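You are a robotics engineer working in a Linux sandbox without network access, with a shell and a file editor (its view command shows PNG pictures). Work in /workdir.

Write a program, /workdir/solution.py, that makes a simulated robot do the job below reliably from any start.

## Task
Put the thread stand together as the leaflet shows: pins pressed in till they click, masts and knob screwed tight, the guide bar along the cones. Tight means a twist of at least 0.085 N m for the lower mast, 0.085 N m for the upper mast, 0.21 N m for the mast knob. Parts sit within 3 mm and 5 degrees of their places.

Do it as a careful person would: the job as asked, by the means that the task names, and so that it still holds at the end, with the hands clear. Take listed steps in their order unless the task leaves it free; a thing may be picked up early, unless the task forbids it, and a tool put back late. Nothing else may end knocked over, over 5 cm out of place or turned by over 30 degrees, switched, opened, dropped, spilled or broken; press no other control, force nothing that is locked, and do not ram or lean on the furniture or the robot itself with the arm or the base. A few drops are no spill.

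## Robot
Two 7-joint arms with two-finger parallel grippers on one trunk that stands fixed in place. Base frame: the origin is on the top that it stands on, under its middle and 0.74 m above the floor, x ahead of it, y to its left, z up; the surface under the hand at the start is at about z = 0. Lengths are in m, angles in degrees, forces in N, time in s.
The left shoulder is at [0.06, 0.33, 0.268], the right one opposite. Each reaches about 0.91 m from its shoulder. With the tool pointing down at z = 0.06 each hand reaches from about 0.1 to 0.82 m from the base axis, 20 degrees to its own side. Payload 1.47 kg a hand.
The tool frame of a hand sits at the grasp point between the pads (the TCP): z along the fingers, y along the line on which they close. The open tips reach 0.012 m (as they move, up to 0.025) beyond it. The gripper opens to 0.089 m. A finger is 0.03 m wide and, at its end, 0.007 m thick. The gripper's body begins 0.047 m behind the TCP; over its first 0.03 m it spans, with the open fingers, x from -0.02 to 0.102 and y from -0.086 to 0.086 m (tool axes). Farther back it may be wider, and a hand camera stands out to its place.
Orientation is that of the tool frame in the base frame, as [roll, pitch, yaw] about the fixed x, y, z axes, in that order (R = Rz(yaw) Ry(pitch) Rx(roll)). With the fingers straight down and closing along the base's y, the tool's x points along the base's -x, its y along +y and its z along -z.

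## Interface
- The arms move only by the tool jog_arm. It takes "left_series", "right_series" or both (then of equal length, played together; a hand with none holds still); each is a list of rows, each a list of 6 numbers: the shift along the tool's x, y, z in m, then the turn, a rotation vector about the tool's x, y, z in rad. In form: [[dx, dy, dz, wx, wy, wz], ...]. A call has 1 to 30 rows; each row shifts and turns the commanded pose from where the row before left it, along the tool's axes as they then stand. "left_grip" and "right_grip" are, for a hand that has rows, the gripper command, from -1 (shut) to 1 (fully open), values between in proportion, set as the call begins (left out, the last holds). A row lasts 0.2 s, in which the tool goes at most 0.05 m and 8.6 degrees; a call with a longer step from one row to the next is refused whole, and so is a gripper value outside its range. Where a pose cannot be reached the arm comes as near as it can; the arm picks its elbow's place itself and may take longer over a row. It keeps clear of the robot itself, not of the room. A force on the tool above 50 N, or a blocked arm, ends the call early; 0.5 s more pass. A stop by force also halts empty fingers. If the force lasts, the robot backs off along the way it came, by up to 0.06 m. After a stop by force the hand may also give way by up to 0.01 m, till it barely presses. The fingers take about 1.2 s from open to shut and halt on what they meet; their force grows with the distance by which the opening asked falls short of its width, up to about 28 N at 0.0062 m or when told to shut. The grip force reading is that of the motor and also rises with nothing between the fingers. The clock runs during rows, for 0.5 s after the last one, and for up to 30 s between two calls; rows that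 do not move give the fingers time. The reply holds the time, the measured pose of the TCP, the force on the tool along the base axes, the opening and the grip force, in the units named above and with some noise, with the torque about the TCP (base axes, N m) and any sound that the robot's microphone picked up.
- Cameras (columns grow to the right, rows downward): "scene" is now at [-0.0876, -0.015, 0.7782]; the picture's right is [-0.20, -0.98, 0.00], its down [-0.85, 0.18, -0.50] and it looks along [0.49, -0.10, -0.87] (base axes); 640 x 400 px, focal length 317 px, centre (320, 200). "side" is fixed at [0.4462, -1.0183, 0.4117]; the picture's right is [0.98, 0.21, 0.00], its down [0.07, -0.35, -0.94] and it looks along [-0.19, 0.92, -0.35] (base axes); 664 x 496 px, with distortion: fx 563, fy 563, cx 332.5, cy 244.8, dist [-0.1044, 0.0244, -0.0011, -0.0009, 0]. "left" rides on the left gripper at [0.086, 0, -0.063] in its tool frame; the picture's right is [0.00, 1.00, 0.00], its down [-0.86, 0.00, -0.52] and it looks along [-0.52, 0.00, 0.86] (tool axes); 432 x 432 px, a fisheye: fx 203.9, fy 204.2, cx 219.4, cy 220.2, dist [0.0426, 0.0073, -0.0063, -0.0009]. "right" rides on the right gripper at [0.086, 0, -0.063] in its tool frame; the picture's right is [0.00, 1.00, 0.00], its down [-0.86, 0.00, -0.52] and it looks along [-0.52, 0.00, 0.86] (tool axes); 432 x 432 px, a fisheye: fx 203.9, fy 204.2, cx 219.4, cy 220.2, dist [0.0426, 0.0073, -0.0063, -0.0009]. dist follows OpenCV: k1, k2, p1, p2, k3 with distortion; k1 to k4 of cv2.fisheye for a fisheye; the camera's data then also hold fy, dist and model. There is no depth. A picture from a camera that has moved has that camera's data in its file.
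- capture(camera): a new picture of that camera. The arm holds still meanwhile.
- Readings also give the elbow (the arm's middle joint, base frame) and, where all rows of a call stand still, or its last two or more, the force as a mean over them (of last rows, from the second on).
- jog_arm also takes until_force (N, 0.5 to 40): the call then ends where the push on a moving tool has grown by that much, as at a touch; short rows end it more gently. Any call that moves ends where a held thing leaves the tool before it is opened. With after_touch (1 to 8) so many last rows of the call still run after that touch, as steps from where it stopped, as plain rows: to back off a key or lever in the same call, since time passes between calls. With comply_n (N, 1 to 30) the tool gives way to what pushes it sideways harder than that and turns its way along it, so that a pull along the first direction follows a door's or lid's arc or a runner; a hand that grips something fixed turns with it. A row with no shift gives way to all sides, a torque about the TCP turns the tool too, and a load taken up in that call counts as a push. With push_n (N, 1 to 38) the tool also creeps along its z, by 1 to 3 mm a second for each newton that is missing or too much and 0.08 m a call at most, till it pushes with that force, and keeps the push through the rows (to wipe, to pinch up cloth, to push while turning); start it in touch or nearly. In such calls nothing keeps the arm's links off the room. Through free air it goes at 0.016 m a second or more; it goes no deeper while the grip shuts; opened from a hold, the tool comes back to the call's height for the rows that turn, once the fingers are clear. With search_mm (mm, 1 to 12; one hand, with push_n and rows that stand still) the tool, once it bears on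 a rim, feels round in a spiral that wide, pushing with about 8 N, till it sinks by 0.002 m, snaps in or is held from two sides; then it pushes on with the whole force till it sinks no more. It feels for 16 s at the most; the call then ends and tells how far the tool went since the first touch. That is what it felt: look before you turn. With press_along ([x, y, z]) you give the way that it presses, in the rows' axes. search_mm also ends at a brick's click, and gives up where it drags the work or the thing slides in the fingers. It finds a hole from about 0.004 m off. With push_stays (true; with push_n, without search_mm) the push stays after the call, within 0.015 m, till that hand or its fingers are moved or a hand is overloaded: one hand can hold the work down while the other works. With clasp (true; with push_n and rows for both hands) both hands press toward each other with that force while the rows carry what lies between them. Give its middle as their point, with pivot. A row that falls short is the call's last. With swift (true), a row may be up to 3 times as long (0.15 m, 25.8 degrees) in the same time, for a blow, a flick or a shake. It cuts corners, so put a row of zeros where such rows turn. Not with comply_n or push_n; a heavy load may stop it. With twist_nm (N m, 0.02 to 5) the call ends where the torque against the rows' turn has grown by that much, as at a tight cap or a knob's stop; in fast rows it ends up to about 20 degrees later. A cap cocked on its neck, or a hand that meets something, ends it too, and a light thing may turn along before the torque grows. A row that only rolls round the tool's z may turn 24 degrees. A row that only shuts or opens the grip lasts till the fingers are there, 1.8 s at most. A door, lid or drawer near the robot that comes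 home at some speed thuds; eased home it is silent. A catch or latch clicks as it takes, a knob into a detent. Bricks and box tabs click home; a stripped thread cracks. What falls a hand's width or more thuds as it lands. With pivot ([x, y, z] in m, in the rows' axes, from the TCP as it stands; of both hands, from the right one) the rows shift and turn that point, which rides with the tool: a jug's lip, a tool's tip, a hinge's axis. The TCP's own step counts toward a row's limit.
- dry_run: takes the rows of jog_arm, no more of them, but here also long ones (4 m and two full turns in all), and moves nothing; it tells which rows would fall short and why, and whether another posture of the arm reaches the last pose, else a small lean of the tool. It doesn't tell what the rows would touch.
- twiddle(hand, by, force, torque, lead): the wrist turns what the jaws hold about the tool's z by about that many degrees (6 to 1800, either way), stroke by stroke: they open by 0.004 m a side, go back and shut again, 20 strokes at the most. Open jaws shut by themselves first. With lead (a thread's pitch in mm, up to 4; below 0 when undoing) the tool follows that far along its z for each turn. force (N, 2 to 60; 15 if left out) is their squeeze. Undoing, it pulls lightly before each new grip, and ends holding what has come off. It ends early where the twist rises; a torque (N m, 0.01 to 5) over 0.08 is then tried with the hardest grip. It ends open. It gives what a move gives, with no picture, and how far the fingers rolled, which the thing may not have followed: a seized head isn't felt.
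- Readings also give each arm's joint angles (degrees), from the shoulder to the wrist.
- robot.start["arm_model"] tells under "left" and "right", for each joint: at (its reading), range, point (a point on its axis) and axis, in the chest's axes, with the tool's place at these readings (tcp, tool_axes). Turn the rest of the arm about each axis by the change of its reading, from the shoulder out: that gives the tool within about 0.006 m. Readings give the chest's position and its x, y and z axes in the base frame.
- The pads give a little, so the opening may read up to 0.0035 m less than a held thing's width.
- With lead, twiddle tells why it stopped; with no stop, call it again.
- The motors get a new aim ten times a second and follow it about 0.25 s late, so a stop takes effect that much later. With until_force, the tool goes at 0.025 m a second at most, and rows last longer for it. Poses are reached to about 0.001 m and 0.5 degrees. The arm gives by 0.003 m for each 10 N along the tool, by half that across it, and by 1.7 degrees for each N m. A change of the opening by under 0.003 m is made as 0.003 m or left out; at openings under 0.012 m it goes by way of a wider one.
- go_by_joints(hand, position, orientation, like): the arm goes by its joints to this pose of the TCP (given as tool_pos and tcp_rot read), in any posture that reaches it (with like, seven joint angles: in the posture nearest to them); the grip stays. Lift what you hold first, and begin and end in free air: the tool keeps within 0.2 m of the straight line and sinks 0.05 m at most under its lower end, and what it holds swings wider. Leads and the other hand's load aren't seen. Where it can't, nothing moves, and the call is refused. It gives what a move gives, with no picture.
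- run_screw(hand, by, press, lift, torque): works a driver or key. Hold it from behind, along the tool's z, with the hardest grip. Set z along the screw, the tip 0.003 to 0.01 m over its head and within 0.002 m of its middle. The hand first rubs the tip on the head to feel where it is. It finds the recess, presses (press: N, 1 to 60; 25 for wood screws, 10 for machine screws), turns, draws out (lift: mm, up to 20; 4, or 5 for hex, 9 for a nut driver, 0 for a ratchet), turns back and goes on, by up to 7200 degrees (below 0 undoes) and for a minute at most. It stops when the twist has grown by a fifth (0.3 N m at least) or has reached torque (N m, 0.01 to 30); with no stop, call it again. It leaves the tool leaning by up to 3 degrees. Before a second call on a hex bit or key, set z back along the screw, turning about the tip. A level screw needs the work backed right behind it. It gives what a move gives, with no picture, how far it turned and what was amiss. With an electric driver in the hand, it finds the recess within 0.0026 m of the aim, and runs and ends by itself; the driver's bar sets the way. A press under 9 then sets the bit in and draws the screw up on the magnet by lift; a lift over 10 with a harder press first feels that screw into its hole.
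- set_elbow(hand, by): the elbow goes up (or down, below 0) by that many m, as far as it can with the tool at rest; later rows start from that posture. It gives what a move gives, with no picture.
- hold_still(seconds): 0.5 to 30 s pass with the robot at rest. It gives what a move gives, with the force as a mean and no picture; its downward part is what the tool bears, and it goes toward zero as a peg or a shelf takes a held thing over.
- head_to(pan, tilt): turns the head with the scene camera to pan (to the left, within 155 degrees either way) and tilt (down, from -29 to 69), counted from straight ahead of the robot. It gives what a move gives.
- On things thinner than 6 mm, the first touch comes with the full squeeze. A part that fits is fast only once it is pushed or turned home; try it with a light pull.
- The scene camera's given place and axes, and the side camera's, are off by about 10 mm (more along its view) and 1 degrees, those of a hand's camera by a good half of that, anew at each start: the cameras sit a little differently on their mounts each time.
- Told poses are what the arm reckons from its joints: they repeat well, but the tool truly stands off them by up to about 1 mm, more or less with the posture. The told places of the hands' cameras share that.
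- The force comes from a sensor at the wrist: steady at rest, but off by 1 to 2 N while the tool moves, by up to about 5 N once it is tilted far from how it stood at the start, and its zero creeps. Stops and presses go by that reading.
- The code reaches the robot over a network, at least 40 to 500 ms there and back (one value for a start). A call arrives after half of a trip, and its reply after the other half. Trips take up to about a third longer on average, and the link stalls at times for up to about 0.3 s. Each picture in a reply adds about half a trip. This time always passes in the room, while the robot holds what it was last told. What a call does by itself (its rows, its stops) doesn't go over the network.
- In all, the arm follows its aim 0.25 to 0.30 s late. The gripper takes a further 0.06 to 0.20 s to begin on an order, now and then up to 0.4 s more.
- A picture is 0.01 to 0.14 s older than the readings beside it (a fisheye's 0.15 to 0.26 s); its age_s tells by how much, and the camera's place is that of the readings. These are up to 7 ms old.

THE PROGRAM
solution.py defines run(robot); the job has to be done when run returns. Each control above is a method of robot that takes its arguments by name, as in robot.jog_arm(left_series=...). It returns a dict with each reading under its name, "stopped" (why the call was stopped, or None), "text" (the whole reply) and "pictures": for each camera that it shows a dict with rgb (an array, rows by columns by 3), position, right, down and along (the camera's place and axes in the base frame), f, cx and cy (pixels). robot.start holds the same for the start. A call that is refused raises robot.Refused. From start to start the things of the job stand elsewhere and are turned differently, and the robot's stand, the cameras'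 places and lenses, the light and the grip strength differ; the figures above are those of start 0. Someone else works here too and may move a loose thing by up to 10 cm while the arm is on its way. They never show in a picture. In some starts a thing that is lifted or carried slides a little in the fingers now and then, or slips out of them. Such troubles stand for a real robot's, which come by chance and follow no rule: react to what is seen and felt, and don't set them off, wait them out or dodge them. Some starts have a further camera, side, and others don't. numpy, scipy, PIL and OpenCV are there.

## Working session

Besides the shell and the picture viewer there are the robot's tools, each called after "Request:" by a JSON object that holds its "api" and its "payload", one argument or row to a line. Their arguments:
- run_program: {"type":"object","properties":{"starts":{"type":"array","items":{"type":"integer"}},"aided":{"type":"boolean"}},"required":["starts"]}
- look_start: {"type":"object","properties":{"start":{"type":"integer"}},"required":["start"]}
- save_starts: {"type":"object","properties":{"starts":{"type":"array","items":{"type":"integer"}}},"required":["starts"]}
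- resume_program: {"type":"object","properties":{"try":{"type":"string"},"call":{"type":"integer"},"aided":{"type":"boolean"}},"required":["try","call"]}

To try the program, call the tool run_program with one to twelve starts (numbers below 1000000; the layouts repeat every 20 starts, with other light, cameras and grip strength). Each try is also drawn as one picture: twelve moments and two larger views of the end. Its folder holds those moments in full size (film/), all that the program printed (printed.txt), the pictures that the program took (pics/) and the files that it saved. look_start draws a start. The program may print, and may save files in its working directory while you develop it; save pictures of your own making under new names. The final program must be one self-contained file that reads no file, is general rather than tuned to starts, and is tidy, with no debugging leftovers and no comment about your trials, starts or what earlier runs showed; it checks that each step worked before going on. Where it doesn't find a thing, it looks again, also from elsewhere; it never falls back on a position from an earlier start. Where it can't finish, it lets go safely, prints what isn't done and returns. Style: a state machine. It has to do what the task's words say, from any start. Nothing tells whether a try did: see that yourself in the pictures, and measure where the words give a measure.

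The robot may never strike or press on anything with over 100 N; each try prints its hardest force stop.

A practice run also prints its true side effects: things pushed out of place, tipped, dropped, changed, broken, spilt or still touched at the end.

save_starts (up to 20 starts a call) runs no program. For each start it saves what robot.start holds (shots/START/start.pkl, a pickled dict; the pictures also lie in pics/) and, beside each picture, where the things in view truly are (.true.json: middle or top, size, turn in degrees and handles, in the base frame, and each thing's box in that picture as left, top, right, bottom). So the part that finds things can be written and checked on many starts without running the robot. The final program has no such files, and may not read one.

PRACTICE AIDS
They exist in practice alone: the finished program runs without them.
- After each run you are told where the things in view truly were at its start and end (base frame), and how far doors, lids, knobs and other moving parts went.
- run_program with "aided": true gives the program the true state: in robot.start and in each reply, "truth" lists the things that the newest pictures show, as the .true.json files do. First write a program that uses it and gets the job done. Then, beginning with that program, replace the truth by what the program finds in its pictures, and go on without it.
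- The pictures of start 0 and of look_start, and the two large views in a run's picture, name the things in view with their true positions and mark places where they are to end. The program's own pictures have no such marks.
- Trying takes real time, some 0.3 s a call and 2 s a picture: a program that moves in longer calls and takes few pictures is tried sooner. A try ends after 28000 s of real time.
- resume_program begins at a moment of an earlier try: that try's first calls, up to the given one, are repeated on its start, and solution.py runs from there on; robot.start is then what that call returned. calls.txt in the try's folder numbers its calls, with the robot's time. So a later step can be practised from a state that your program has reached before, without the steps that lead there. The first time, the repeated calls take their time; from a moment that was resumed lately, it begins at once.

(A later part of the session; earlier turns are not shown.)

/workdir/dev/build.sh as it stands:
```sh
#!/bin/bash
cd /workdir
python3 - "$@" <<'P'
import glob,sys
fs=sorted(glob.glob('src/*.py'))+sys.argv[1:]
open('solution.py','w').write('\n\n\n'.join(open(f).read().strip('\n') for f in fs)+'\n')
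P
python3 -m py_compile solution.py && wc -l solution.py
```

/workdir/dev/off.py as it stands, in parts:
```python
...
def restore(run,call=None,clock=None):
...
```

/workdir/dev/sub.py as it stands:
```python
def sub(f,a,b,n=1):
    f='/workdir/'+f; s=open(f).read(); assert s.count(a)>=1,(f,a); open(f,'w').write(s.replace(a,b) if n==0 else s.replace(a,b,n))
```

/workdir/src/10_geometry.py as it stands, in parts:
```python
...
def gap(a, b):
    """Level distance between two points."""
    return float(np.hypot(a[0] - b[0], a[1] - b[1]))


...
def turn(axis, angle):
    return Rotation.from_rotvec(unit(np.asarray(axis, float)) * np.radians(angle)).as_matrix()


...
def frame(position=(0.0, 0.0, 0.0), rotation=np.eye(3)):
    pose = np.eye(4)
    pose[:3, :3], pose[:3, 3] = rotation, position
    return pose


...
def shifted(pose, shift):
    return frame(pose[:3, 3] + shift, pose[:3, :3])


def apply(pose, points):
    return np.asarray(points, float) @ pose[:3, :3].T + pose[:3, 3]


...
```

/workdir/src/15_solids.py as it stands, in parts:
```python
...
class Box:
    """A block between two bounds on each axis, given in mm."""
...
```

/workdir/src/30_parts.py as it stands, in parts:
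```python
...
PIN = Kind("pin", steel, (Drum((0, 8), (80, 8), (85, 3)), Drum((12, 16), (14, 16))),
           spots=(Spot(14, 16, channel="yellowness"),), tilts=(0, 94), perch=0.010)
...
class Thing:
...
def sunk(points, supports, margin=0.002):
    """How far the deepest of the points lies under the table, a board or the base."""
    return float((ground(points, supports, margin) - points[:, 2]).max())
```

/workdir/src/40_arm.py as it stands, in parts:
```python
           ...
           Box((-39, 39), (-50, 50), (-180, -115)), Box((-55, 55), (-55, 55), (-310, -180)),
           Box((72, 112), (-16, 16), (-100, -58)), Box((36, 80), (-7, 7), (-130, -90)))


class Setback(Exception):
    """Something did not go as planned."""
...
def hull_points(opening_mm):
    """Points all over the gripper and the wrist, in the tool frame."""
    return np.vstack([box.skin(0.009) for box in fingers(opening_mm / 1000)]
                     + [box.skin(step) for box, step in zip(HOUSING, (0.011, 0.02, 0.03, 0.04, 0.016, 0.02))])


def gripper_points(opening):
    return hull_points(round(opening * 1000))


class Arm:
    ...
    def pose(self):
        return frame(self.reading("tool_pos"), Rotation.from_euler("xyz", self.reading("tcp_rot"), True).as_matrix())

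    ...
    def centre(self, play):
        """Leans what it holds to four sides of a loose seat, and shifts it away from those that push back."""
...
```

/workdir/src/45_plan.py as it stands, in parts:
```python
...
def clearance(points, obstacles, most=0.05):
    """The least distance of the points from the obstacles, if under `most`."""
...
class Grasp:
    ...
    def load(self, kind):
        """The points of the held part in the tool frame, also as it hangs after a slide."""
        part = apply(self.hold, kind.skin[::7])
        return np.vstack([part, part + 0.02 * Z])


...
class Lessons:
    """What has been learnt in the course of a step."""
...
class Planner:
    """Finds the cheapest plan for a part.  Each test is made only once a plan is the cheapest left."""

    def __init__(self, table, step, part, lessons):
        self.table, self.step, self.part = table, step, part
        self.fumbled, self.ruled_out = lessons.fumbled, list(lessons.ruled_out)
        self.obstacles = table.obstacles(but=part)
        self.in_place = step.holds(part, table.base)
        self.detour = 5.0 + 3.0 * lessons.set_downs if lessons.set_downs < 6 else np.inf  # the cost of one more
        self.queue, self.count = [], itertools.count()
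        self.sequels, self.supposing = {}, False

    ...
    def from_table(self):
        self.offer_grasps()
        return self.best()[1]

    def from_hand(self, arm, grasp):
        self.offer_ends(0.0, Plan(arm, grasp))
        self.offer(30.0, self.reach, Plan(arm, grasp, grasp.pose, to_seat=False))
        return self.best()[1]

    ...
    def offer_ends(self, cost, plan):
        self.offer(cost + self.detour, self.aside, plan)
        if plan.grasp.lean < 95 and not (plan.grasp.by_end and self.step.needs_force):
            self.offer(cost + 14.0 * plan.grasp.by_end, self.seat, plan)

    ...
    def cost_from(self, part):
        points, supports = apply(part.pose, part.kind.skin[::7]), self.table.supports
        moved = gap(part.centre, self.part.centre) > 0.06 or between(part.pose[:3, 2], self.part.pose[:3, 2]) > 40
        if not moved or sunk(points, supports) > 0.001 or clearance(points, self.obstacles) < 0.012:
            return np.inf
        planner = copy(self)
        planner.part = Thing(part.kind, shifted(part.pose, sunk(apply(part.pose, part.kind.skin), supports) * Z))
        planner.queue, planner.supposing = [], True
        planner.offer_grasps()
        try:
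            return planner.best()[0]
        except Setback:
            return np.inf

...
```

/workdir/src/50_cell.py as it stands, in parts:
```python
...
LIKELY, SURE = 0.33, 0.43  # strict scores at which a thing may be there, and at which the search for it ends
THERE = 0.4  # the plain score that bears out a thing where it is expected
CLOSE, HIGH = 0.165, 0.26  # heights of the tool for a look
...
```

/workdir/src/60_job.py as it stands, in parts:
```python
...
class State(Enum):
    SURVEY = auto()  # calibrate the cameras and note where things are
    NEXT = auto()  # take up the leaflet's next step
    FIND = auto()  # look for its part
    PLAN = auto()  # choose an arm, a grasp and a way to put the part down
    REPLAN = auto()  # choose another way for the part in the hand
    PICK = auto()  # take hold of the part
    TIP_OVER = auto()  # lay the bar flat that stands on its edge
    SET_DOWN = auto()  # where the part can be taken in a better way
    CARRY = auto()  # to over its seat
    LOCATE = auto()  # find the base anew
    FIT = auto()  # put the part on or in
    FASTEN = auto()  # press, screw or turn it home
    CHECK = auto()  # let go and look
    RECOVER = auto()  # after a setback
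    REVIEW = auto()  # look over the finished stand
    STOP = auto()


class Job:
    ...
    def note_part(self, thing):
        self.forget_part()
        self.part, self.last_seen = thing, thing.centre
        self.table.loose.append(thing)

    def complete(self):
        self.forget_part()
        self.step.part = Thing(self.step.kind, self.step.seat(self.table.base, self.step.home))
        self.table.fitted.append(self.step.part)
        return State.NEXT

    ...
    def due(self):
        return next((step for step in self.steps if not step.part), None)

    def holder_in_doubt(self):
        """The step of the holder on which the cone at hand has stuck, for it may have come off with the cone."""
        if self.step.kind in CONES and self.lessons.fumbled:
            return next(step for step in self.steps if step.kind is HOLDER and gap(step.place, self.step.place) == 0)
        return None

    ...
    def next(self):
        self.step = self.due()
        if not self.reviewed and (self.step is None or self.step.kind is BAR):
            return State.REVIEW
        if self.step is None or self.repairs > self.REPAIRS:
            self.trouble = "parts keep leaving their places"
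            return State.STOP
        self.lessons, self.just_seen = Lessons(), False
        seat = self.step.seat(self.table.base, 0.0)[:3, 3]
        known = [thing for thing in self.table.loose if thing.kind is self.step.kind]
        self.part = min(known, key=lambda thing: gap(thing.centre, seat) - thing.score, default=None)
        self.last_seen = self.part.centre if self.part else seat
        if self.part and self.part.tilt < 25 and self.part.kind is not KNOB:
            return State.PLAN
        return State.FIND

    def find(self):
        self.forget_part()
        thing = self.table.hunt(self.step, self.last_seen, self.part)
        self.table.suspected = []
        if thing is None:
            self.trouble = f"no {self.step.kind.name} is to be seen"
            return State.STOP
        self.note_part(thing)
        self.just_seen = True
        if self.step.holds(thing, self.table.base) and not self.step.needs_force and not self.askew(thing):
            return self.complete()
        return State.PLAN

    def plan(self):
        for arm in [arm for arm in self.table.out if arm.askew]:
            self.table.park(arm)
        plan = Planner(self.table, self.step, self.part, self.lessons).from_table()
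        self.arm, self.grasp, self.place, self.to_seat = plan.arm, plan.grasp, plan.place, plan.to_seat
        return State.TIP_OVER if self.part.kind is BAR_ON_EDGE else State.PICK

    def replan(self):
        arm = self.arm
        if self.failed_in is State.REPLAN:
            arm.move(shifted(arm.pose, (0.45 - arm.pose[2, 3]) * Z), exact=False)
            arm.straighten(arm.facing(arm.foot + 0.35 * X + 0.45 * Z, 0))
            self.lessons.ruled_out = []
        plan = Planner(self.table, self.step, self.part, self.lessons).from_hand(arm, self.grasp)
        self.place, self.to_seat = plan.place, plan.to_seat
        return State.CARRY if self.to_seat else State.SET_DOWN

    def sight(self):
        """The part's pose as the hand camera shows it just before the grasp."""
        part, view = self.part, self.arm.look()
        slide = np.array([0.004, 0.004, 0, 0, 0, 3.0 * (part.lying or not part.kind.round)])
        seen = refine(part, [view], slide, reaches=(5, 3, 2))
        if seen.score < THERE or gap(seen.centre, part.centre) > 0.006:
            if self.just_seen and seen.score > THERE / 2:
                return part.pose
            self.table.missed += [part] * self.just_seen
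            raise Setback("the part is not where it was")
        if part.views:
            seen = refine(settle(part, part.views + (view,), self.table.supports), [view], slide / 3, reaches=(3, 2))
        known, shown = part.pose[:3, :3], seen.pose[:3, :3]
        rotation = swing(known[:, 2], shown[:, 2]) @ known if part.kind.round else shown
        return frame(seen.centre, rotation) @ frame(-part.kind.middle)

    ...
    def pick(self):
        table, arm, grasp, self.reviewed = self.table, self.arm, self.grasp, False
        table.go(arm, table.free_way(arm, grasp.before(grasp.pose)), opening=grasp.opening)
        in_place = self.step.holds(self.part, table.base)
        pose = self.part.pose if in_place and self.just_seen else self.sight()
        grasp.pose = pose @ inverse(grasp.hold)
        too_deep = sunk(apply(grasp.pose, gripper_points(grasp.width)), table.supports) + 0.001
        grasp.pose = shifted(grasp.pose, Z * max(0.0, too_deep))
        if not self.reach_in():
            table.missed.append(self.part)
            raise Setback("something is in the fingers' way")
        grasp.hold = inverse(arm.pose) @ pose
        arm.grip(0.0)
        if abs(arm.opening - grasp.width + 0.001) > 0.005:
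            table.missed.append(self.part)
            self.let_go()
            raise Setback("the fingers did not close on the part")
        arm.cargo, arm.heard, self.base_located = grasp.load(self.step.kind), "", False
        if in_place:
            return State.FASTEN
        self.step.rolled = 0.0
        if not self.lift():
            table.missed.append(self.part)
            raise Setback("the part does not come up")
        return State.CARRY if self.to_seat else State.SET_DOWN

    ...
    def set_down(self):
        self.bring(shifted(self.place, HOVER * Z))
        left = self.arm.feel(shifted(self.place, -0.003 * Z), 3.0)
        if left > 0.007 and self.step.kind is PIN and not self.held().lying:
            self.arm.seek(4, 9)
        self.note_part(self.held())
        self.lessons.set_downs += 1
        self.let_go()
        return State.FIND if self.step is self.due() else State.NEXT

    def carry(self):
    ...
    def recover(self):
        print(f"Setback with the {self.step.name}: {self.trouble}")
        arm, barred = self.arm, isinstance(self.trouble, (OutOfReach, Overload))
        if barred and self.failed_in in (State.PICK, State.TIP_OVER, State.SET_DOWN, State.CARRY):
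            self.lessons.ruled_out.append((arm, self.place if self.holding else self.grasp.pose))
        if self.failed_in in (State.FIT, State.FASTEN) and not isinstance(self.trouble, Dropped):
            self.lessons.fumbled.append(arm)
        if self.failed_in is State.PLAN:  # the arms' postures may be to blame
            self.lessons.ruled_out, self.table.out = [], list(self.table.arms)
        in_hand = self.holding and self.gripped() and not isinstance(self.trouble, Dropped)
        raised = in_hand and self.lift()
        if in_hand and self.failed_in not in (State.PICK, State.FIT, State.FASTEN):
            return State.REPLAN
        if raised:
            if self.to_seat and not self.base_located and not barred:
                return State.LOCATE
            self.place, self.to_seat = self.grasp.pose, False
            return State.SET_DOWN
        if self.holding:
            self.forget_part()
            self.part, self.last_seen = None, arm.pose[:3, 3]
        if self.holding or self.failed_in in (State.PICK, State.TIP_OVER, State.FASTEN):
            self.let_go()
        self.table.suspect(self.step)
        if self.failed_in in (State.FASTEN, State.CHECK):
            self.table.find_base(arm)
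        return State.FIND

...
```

```bash
cd /workdir; cat > /tmp/ed.py <<'E'
exec(open('dev/sub.py').read())
sub('src/40_arm.py','''           Box((72, 112), (-16, 16), (-100, -58)), Box((36, 80), (-7, 7), (-130, -90)))
''','''           Box((72, 112), (-16, 16), (-100, -58)), Box((36, 80), (-7, 7), (-130, -90)),
           Box((-12, 12), (-64, 64), (-80, -38)))
''')
sub('src/40_arm.py','(0.011, 0.02, 0.03, 0.04, 0.016, 0.02)','(0.011, 0.02, 0.03, 0.04, 0.016, 0.02, 0.012)')
sub('src/50_cell.py','''THERE = 0.4 ''','''CERTAIN = 0.53  # the strict score at which a sighting is beyond doubt
THERE = 0.4 ''')
sub('src/45_plan.py','''    def __init__(self, table, step, part, lessons):
        self.table, self.step, self.part = table, step, part
''','''    def __init__(self, table, step, part, lessons, early):
        self.table, self.step, self.part = table, step, part
        self.early = early  # the part's turn has not come, so it can only be put aside
''')
sub('src/45_plan.py','''        if plan.grasp.lean < 95 and not (plan.grasp.by_end and self.step.needs_force):''',
'''        if plan.grasp.lean < 95 and not self.early and not (plan.grasp.by_end and self.step.needs_force):''')
sub('src/45_plan.py','planner.queue, planner.supposing = [], True','planner.queue, planner.supposing, planner.early = [], True, False')
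sub('src/60_job.py','''    PICK = auto() ''','''    CLEAR = auto()  # turn to a loose part that is in the way
    PICK = auto() ''')
sub('src/60_job.py','''    def holder_in_doubt(self):''','''    def planner(self):
        return Planner(self.table, self.step, self.part, self.lessons, early=self.step is not self.due())

    def holder_in_doubt(self):''')
sub('src/60_job.py','Planner(self.table, self.step, self.part, self.lessons).from_table()','self.planner().from_table()')
sub('src/60_job.py','Planner(self.table, self.step, self.part, self.lessons).from_hand(','self.planner().from_hand(')
sub('src/60_job.py','gap(thing.centre, seat) - thing.score, default=None)','gap(thing.centre, seat) - min(thing.score, CERTAIN), default=None)')
sub('src/60_job.py','''        if thing is None:
            self.trouble''','''        if thing is None and self.table.missed:  # it may be among those that were given up
            self.table.missed = []
            return State.FIND
        if thing is None:
            self.trouble''')
sub('src/60_job.py','''            table.missed.append(self.part)
            raise Setback("something is in the fingers' way")''','''            table.missed += [self.part] * bool(self.part.score < CERTAIN)
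            self.lessons.ruled_out.append((arm, grasp.pose))
            raise Setback("something is in the fingers' way")''')
sub('src/60_job.py','''    def sight(self):''','''    def clear(self):
        points = apply(self.part.pose, self.part.kind.skin)
        others = [thing for thing in self.table.loose if thing is not self.part and thing.kind is not PIN]
        for thing, step in itertools.product(sorted(others, key=lambda thing: clearance(points, [thing])), self.steps):
            if step.kind is thing.kind and not step.part and clearance(points, [thing]) < 0.04:
                self.step, self.part, self.last_seen = step, thing, thing.centre
                break
        return State.FIND

    def sight(self):''')
sub('src/60_job.py','''        return State.FIND if self.step is self.due() else State.NEXT
''','''        if self.step is self.due():
            return State.FIND
        self.repairs += 1
        return State.NEXT
''')
sub('src/60_job.py','''            self.lessons.ruled_out, self.table.out = [], list(self.table.arms)
''','''            self.lessons.ruled_out, self.table.out = [], list(self.table.arms)
            self.lessons.dead_ends += 1
            if self.lessons.dead_ends > 1:
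                return State.CLEAR
''')
import re
s=open('src/45_plan.py').read()
s,n=re.subn(r'(\n    set_downs: int = 0[^\n]*)',r'\1\n    dead_ends: int = 0  # times that no plan was found',s); print('lessons',n)
open('src/45_plan.py','w').write(s)
E
python3 /tmp/ed.py; dev/build.sh; awk 'length>120' src/*; sed -n '/^class Lessons/,/^$/p;/^def alike/,/^$/p;/^def crowding/,/^$/p' src/*.py
cat > /tmp/t.py <<'E'
import sys,os,glob
os.environ['OMP_NUM_THREADS']='1'; os.environ['OPENBLAS_NUM_THREADS']='1'
case=int(sys.argv.pop()); __name__='x'
exec(open('/workdir/dev/plans.py').read())
ndone=9 if case==14 else 0
runs=[p.split('/')[-2] for p in sorted(glob.glob('/workdir/runs/*/rec.pkl'))[::-1] if int(p.split('start')[1].split('/')[0])%20==case]
print(runs)
for run in runs:
    R=pickle.load(open(f'/workdir/runs/{run}/rec.pkl','rb'))
    calls=[k for k,c in R.get('ck',{}).items() if sum(c['done'])==ndone and c['state']=='next']
    if calls: break
job,_=restore(run,call=calls[0]); T=job.table; job.lessons=Lessons()
def tryplan():
    t=time.time()
    try:
        p=job.planner().from_table(); th=Thing(job.part.kind,p.place@p.grasp.hold)
        print(job.step.name,job.part.centre.round(3),p.arm.name,'lean',round(p.grasp.lean),'y',p.grasp.pose[:3,1].round(2),'seat',p.to_seat,th.centre.round(3),round(th.tilt),'room',round(clearance(apply(p.grasp.pose,gripper_points(p.grasp.opening)),[o for o in T.loose if o is not job.part]),4),round(time.time()-t,1),flush=True); return th
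    except Setback as e: print(job.step.name,e,round(time.time()-t,1),flush=True)
if case==14:
    k=job.step.kind; th=Thing(k,frame([.461,-.278,.03],turn(Z,37)@turn(Y,95))@frame(-k.middle)); th=Thing(k,shifted(th.pose,sunk(apply(th.pose,k.skin),T.supports)*Z)); job.note_part(th)
    tryplan(); print(job.clear(),job.step.name)
    job.note_part(Thing(job.step.kind,frame([.468,-.22,.008]))); th=tryplan(); job.note_part(th)
    print(job.next(),job.step.name); tryplan()
else:
    for i in range(3):
        job.next(); tryplan(); job.complete()
E
(timeout 45 python3 /tmp/t.py 14 > /tmp/a.txt 2>&1 & timeout 45 python3 /tmp/t.py 16 > /tmp/b.txt 2>&1; wait); cat /tmp/a.txt /tmp/b.txt
```

```text
lessons 1
2185 solution.py
def crowding(grasp, pose, obstacles, supports):
    """The cost of bringing the tool to a pose along its axis; infinite if it would touch something."""
    hand = gripper_points(grasp.opening)
    if max(sunk(apply(pose, hand), supports), sunk(apply(pose, hand[hand[:, 2] < -0.04]), supports) + 0.007) > 0:
        return np.inf
    sweep = np.vstack([hand - Z * back for back in np.linspace(0, grasp.backoff, 4)])
    sweep = np.vstack([apply(pose, sweep), apply(shifted(pose, 0.04 * Z), hand), apply(shifted(pose, 0.08 * Z), hand)])
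    room = clearance(sweep, obstacles, 0.014)
    return np.inf if room < 0.001 else 3.0 * (1 - room / 0.014) ** 2

def alike(a, b):
    """Whether two tool poses are much the same."""
    return np.linalg.norm(a[:3, 3] - b[:3, 3]) < 0.04 and np.sum(a[:3, :3] * b[:3, :3]) > 2.89

class Lessons:
    """What has been learnt in the course of a step."""
    fumbled: list = field(default_factory=list)  # the arm, each time that the part did not go home
    ruled_out: list = field(default_factory=list)  # (arm, tool pose) that proved out of reach
    set_downs: int = 0
    dead_ends: int = 0  # times that no plan was found
    setbacks: int = 0

['043_start74', '042_start74', '041_start54', '027_start14', '019_start34']
Traceback (most recent call last):
  File "/tmp/t.py", line 12, in <module>
    job,_=restore(run,call=calls[0]); T=job.table; job.lessons=Lessons()
                           ~~~~~^^^
IndexError: list index out of range
['040_start76', '031_start56', '016_start16']
left pin [0.4  0.31 0.05] left lean 20 y [ 0.86 -0.5   0.  ] seat True [0.24 0.22 0.06] 0 room 0.0188 0.9
middle pin [0.42 0.44 0.05] left lean 0 y [ 0.5  -0.87 -0.  ] seat True [0.23 0.14 0.06] 0 room 0.0208 0.3
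right pin [0.41 0.38 0.05] left lean 0 y [-0.49 -0.87 -0.  ] seat True [0.21 0.06 0.06] 0 room 0.0219 0.3
```

```bash
cd /workdir; python3 - <<'E'
s=open('/tmp/t.py').read()
s=s.replace("ndone=9 if case==14 else 0","ndone=0")
s=s.replace("if case==14:\n    k=","if case==14:\n    for i in range(9): job.next(); job.complete()\n    job.next()\n    k=")
s=s.replace("for i in range(3):\n        job.next()","for i in range(14):\n        job.reviewed=True; job.next()")
open('/tmp/t.py','w').write(s)
E
sed -i 's/(arm, tool pose) that proved out of reach/(arm, tool pose) that proved blocked or out of reach/' src/45_plan.py; dev/build.sh
(timeout 28 python3 /tmp/t.py 14 > /tmp/a.txt 2>&1 & timeout 22 python3 /tmp/t.py 16 > /tmp/b.txt 2>&1; wait); cat /tmp/a.txt /tmp/b.txt; awk 'length>120' solution.py
```

```text
2185 solution.py
['043_start74', '042_start74', '041_start54', '027_start14', '019_start34']
yellow cone there is no way to take the yellow cone 1.3
State.FIND blue cone
blue cone [ 0.47 -0.22  0.06] left lean 20 y [-0.97 -0.26  0.  ] seat False [ 0.13 -0.03  0.05] 0 room 0.0204 7.9
State.FIND yellow cone
yellow cone [ 0.46 -0.28  0.03] right lean 76 y [ 0.6 -0.8  0. ] seat True [ 0.27 -0.08  0.08] 0 room 0.05 1.7
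['040_start76', '031_start56', '016_start16']
left pin [0.4  0.31 0.05] left lean 20 y [ 0.86 -0.5   0.  ] seat True [0.24 0.22 0.06] 0 room 0.0188 0.9
middle pin [0.42 0.44 0.05] left lean 0 y [ 0.5  -0.87 -0.  ] seat True [0.23 0.14 0.06] 0 room 0.0208 0.3
right pin [0.41 0.38 0.05] left lean 0 y [-0.49 -0.87 -0.  ] seat True [0.21 0.06 0.06] 0 room 0.0219 0.3
left holder [0.28 0.41 0.03] left lean 20 y [-0.28 -0.96  0.  ] seat True [0.24 0.22 0.04] 0 room 0.0362 1.4
middle holder [0.18 0.47 0.02] left lean 20 y [ 0.69 -0.72 -0.  ] seat True [0.23 0.14 0.04] 0 room 0.05 1.4
Traceback (most recent call last):
  File "/tmp/t.py", line 28, in <module>
    job.reviewed=True; job.next(); tryplan(); job.complete()
                                   ~~~~~~~^^
  File "/tmp/t.py", line 16, in tryplan
    p=job.planner().from_table(); th=Thing(job.part.kind,p.place@p.grasp.hold)
      ~~~~~~~~~~~^^
  File "/workdir/src/60_job.py", line 123, in planner
    return Planner(self.table, self.step, self.part, self.lessons, early=self.step is not self.due())
  File "/workdir/src/45_plan.py", line 224, in __init__
    self.in_place = step.holds(part, table.base)
                    ~~~~~~~~~~^^^^^^^^^^^^^^^^^^
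  File "/workdir/src/45_plan.py", line 62, in holds
    foot = apply(inverse(self.seat(base, self.rests)), thing.pose[:3, 3])
                                                       ^^^^^^^^^^
AttributeError: 'NoneType' object has no attribute 'pose'
```

```bash
cd /workdir; cp solution.py bak/solution_050.py
```

```text
(no output)
```

Request:
{"api": "run_program", "payload": {
  "starts": [240,241,243,254,256]
}}

```text
start 240: the program ran to its end; ended at 1400 s after 469 calls; force stops 0; side effects: none; picture: runs/050_start240/film.png
truly, at the start (base frame, m): thread stand base middle [0.253, -0.08, 0.017], turned -97.0 degrees; cone holder middle [0.216, 0.298, 0.026], turned 168.0 degrees; quilting thread cone middle [0.348, -0.398, 0.058], turned 82.0 degrees; cone holder middle [0.311, 0.224, 0.026], turned -171.0 degrees; quilting thread cone middle [0.428, -0.514, 0.022], turned 87.0 degrees; cone holder middle [0.389, 0.052, 0.023], turned -25.0 degrees; quilting thread cone middle [0.424, -0.206, 0.022], turned -34.0 degrees; stand pincushion middle [0.254, 0.099, 0.027], turned -133.0 degrees; guide bar middle [0.166, -0.361, 0.022], turned -97.0 degrees; cone pin middle [0.387, 0.242, 0.053], turned -97.0 degrees; cone pin middle [0.379, 0.177, 0.053], turned -97.0 degrees; cone pin middle [0.371, 0.113, 0.053], turned -97.0 degrees; lower mast middle [0.245, -0.285, 0.067], turned -97.0 degrees; upper mast middle [0.225, -0.454, 0.06], turned -97.0 degrees; mast knob middle [0.233, -0.339, 0.019], turned 171.0 degrees; thread stand leaflet middle [0.56, -0.139, 0.133], turned -94.0 degrees
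truly, at the end (base frame, m): thread stand base middle [0.253, -0.079, 0.017], turned -97.0 degrees; cone holder middle [0.208, -0.16, 0.041], turned 134.0 degrees; quilting thread cone middle [0.23, 0.007, 0.076], turned 166.0 degrees; cone holder middle [0.218, -0.075, 0.041], turned 147.0 degrees; quilting thread cone middle [0.219, -0.075, 0.076], turned 102.0 degrees; cone holder middle [0.229, 0.009, 0.041], turned -14.0 degrees; quilting thread cone middle [0.207, -0.16, 0.077], turned 19.0 degrees; stand pincushion middle [0.283, -0.166, 0.039], turned -170.0 degrees; guide bar middle [0.297, -0.084, 0.209], turned 82.0 degrees; cone pin middle [0.208, -0.16, 0.051], turned -104.0 degrees; cone pin middle [0.218, -0.075, 0.051], turned -133.0 degrees; cone pin middle [0.228, 0.009, 0.051], turned -120.0 degrees; lower mast middle [0.298, -0.085, 0.079], turned -58.0 degrees; upper mast middle [0.298, -0.085, 0.172], turned -16.0 degrees; mast knob middle [0.298, -0.085, 0.224], turned -143.0 degrees; cone board middle [0.253, -0.372, 0.011], turned -97.0 degrees
Setback with the guide bar: stopped in row 4 (right hand): the held thing left the tool; the commanded pose is now the measured one
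The thread stand is together.

start 241: the program ran to its end; ended at 1207 s after 403 calls; force stops 0; side effects: none; picture: runs/050_start241/film.png
truly, at the start (base frame, m): thread stand base middle [0.237, -0.134, 0.017], turned -98.0 degrees; cone holder middle [0.274, 0.211, 0.026], turned -139.0 degrees; quilting thread cone middle [0.432, -0.487, 0.022], turned -112.0 degrees; cone holder middle [0.238, 0.138, 0.026], turned -98.0 degrees; quilting thread cone middle [0.268, -0.516, 0.058], turned -122.0 degrees; cone holder middle [0.216, 0.065, 0.026], turned -98.0 degrees; quilting thread cone middle [0.403, -0.358, 0.043], turned 131.0 degrees; stand pincushion middle [0.411, 0.009, 0.023], turned 100.0 degrees; guide bar middle [0.147, -0.415, 0.022], turned -98.0 degrees; cone pin middle [0.376, 0.185, 0.053], turned -98.0 degrees; cone pin middle [0.367, 0.121, 0.053], turned -98.0 degrees; cone pin middle [0.359, 0.057, 0.053], turned -98.0 degrees; lower mast middle [0.227, -0.34, 0.067], turned -98.0 degrees; upper mast middle [0.205, -0.508, 0.06], turned -98.0 degrees; mast knob middle [0.214, -0.424, 0.019], turned -98.0 degrees; thread stand leaflet middle [0.545, -0.175, 0.133], turned -97.0 degrees
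truly, at the end (base frame, m): thread stand base middle [0.237, -0.134, 0.017], turned -98.0 degrees; cone holder middle [0.191, -0.215, 0.041], turned -138.0 degrees; quilting thread cone middle [0.214, -0.047, 0.076], turned 157.0 degrees; cone holder middle [0.202, -0.13, 0.041], turned -116.0 degrees; quilting thread cone middle [0.202, -0.13, 0.076], turned -26.0 degrees; cone holder middle [0.213, -0.045, 0.041], turned -113.0 degrees; quilting thread cone middle [0.192, -0.216, 0.076], turned -66.0 degrees; stand pincushion middle [0.266, -0.22, 0.039], turned 92.0 degrees; guide bar middle [0.282, -0.141, 0.209], turned 82.0 degrees; cone pin middle [0.192, -0.214, 0.051], turned 166.0 degrees; cone pin middle [0.203, -0.13, 0.051], turned -130.0 degrees; cone pin middle [0.214, -0.045, 0.051], turned -121.0 degrees; lower mast middle [0.282, -0.14, 0.079], turned -48.0 degrees; upper mast middle [0.282, -0.14, 0.172], turned -2.0 degrees; mast knob middle [0.282, -0.14, 0.224], turned -46.0 degrees; cone board middle [0.234, -0.426, 0.011], turned -98.0 degrees
The thread stand is together.

start 243: the program ran to its end; ended at 1211 s after 402 calls; force stops 0; side effects: none; picture: runs/050_start243/film.png
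truly, at the start (base frame, m): thread stand base middle [0.284, -0.106, 0.017], turned -96.0 degrees; cone holder middle [0.181, 0.331, 0.018], turned -97.0 degrees; quilting thread cone middle [0.451, -0.453, 0.05], turned -7.0 degrees; cone holder middle [0.275, 0.167, 0.026], turned -96.0 degrees; quilting thread cone middle [0.434, -0.592, 0.022], turned -135.0 degrees; cone holder middle [0.347, 0.18, 0.026], turned 57.0 degrees; quilting thread cone middle [0.378, -0.38, 0.058], turned -130.0 degrees; stand pincushion middle [0.315, 0.09, 0.027], turned 0.0 degrees; guide bar middle [0.203, -0.389, 0.022], turned -96.0 degrees; cone pin middle [0.41, 0.219, 0.053], turned -96.0 degrees; cone pin middle [0.404, 0.154, 0.053], turned -96.0 degrees; cone pin middle [0.398, 0.089, 0.053], turned -96.0 degrees; lower mast middle [0.281, -0.311, 0.067], turned -96.0 degrees; upper mast middle [0.265, -0.48, 0.06], turned -96.0 degrees; mast knob middle [0.262, -0.373, 0.019], turned 25.0 degrees; pin board middle [0.334, 0.161, 0.011], turned -96.0 degrees
truly, at the end (base frame, m): thread stand base middle [0.284, -0.106, 0.017], turned -96.0 degrees; cone holder middle [0.24, -0.187, 0.041], turned -68.0 degrees; quilting thread cone middle [0.256, -0.019, 0.076], turned 63.0 degrees; cone holder middle [0.257, -0.018, 0.041], turned -117.0 degrees; quilting thread cone middle [0.249, -0.102, 0.076], turned -8.0 degrees; cone holder middle [0.249, -0.102, 0.041], turned 37.0 degrees; quilting thread cone middle [0.24, -0.187, 0.076], turned -68.0 degrees; stand pincushion middle [0.315, -0.191, 0.039], turned -23.0 degrees; guide bar middle [0.329, -0.11, 0.209], turned 85.0 degrees; cone pin middle [0.241, -0.187, 0.051], turned -145.0 degrees; cone pin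 middle [0.249, -0.102, 0.051], turned -133.0 degrees; cone pin middle [0.257, -0.018, 0.051], turned -115.0 degrees; lower mast middle [0.329, -0.11, 0.079], turned -56.0 degrees; upper mast middle [0.329, -0.11, 0.172], turned -9.0 degrees; mast knob middle [0.329, -0.11, 0.224], turned 76.0 degrees; cone board middle [0.291, -0.398, 0.011], turned -95.0 degrees
Setback with the blue cone: the part is not where it was
The thread stand is together.

start 254: the program ran to its end; ended at 1454 s after 520 calls; force stops 0; side effects: none; picture: runs/050_start254/film.png
truly, at the start (base frame, m): thread stand base middle [0.306, -0.076, 0.017], turned -77.0 degrees; cone holder middle [0.125, 0.248, 0.022], turned -178.0 degrees; quilting thread cone middle [0.565, -0.309, 0.05], turned 107.0 degrees; cone holder middle [0.211, 0.179, 0.026], turned -77.0 degrees; quilting thread cone middle [0.605, -0.484, 0.022], turned 68.0 degrees; cone holder middle [0.217, 0.103, 0.026], turned -77.0 degrees; quilting thread cone middle [0.462, -0.243, 0.058], turned -77.0 degrees; stand pincushion middle [0.285, 0.206, 0.027], turned -78.0 degrees; guide bar middle [0.319, -0.371, 0.022], turned -77.0 degrees; cone pin middle [0.324, 0.272, 0.053], turned -77.0 degrees; cone pin middle [0.338, 0.208, 0.053], turned -77.0 degrees; cone pin middle [0.353, 0.145, 0.053], turned -77.0 degrees; lower mast middle [0.369, -0.272, 0.067], turned -77.0 degrees; upper mast middle [0.407, -0.438, 0.06], turned -77.0 degrees; mast knob middle [0.394, -0.393, 0.019], turned -63.0 degrees; thread stand leaflet middle [0.58, 0.057, 0.133], turned -78.0 degrees
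truly, at the end (base frame, m): thread stand base middle [0.306, -0.076, 0.017], turned -77.0 degrees; cone holder middle [0.29, -0.167, 0.041], turned -99.0 degrees; quilting thread cone middle [0.253, -0.002, 0.076], turned 166.0 degrees; cone holder middle [0.273, -0.084, 0.041], turned -75.0 degrees; quilting thread cone middle [0.274, -0.084, 0.076], turned 105.0 degrees; cone holder middle [0.254, -0.002, 0.041], turned -89.0 degrees; quilting thread cone middle [0.289, -0.168, 0.076], turned -54.0 degrees; stand pincushion middle [0.364, -0.147, 0.039], turned -108.0 degrees; guide bar middle [0.351, -0.066, 0.209], turned 103.0 degrees; cone pin middle [0.291, -0.167, 0.051], turned -96.0 degrees; cone pin middle [0.272, -0.084, 0.051], turned -110.0 degrees; cone pin middle [0.253, -0.001, 0.051], turned -110.0 degrees; lower mast middle [0.35, -0.066, 0.079], turned -149.0 degrees; upper mast middle [0.35, -0.066, 0.172], turned 102.0 degrees; mast knob middle [0.35, -0.066, 0.224], turned -17.0 degrees; cone board middle [0.405, -0.351, 0.011], turned -77.0 degrees
Setback with the yellow cone: stopped in row 11 (right hand): the held thing left the tool; the commanded pose is now the measured one
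Setback with the blue cone: stopped in row 5 (right hand): the held thing left the tool; the commanded pose is now the measured one
Setback with the upper mast: stopped in row 13 (right hand): the held thing left the tool; the commanded pose is now the measured one
The thread stand is together.

start 256: the program ran to its end; ended at 1163 s after 522 calls; force stops 0; side effects: none; picture: runs/050_start256/film.png
truly, at the start (base frame, m): thread stand base middle [0.259, 0.134, 0.017], turned -103.0 degrees; cone holder middle [0.18, 0.467, 0.018], turned 179.0 degrees; quilting thread cone middle [0.34, -0.162, 0.058], turned -168.0 degrees; cone holder middle [0.284, 0.405, 0.026], turned -103.0 degrees; quilting thread cone middle [0.299, -0.291, 0.058], turned -71.0 degrees; cone holder middle [0.256, 0.334, 0.026], turned -103.0 degrees; quilting thread cone middle [0.35, -0.069, 0.058], turned 6.0 degrees; stand pincushion middle [0.344, 0.374, 0.027], turned -147.0 degrees; guide bar middle [0.144, -0.138, 0.022], turned -103.0 degrees; cone pin middle [0.425, 0.44, 0.053], turned -103.0 degrees; cone pin middle [0.41, 0.377, 0.053], turned -103.0 degrees; cone pin middle [0.396, 0.313, 0.053], turned -103.0 degrees; lower mast middle [0.231, -0.07, 0.067], turned -103.0 degrees; upper mast middle [0.193, -0.236, 0.06], turned -103.0 degrees; mast knob middle [0.204, -0.188, 0.019], turned -163.0 degrees; thread stand leaflet middle [0.552, 0.064, 0.133], turned -105.0 degrees
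truly, at the end (base frame, m): thread stand base middle [0.259, 0.134, 0.017], turned -103.0 degrees; cone holder middle [0.206, 0.058, 0.041], turned 71.0 degrees; quilting thread cone middle [0.243, 0.224, 0.076], turned -133.0 degrees; cone holder middle [0.225, 0.141, 0.041], turned 179.0 degrees; quilting thread cone middle [0.226, 0.139, 0.076], turned -53.0 degrees; cone holder middle [0.244, 0.225, 0.041], turned -133.0 degrees; quilting thread cone middle [0.206, 0.059, 0.076], turned -8.0 degrees; stand pincushion middle [0.279, 0.045, 0.039], turned 155.0 degrees; guide bar middle [0.302, 0.123, 0.209], turned -103.0 degrees; cone pin middle [0.206, 0.059, 0.051], turned -177.0 degrees; cone pin middle [0.225, 0.141, 0.051], turned -159.0 degrees; cone pin middle [0.244, 0.224, 0.051], turned -129.0 degrees; lower mast middle [0.303, 0.124, 0.079], turned -73.0 degrees; upper mast middle [0.303, 0.124, 0.172], turned -119.0 degrees; mast knob middle [0.303, 0.124, 0.224], turned -151.0 degrees; pin board middle [0.341, 0.392, 0.011], turned -102.0 degrees
Setback with the left holder: the part is not where it was
The thread stand is together.
```

```bash
cd /workdir; cmp solution.py bak/solution_050.py && echo "solution.py is the version just run"; grep -n -i "truth\|pickle\|open(\|imwrite\|\.save(" solution.py | grep -v reopen
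```

```text
solution.py is the version just run
```

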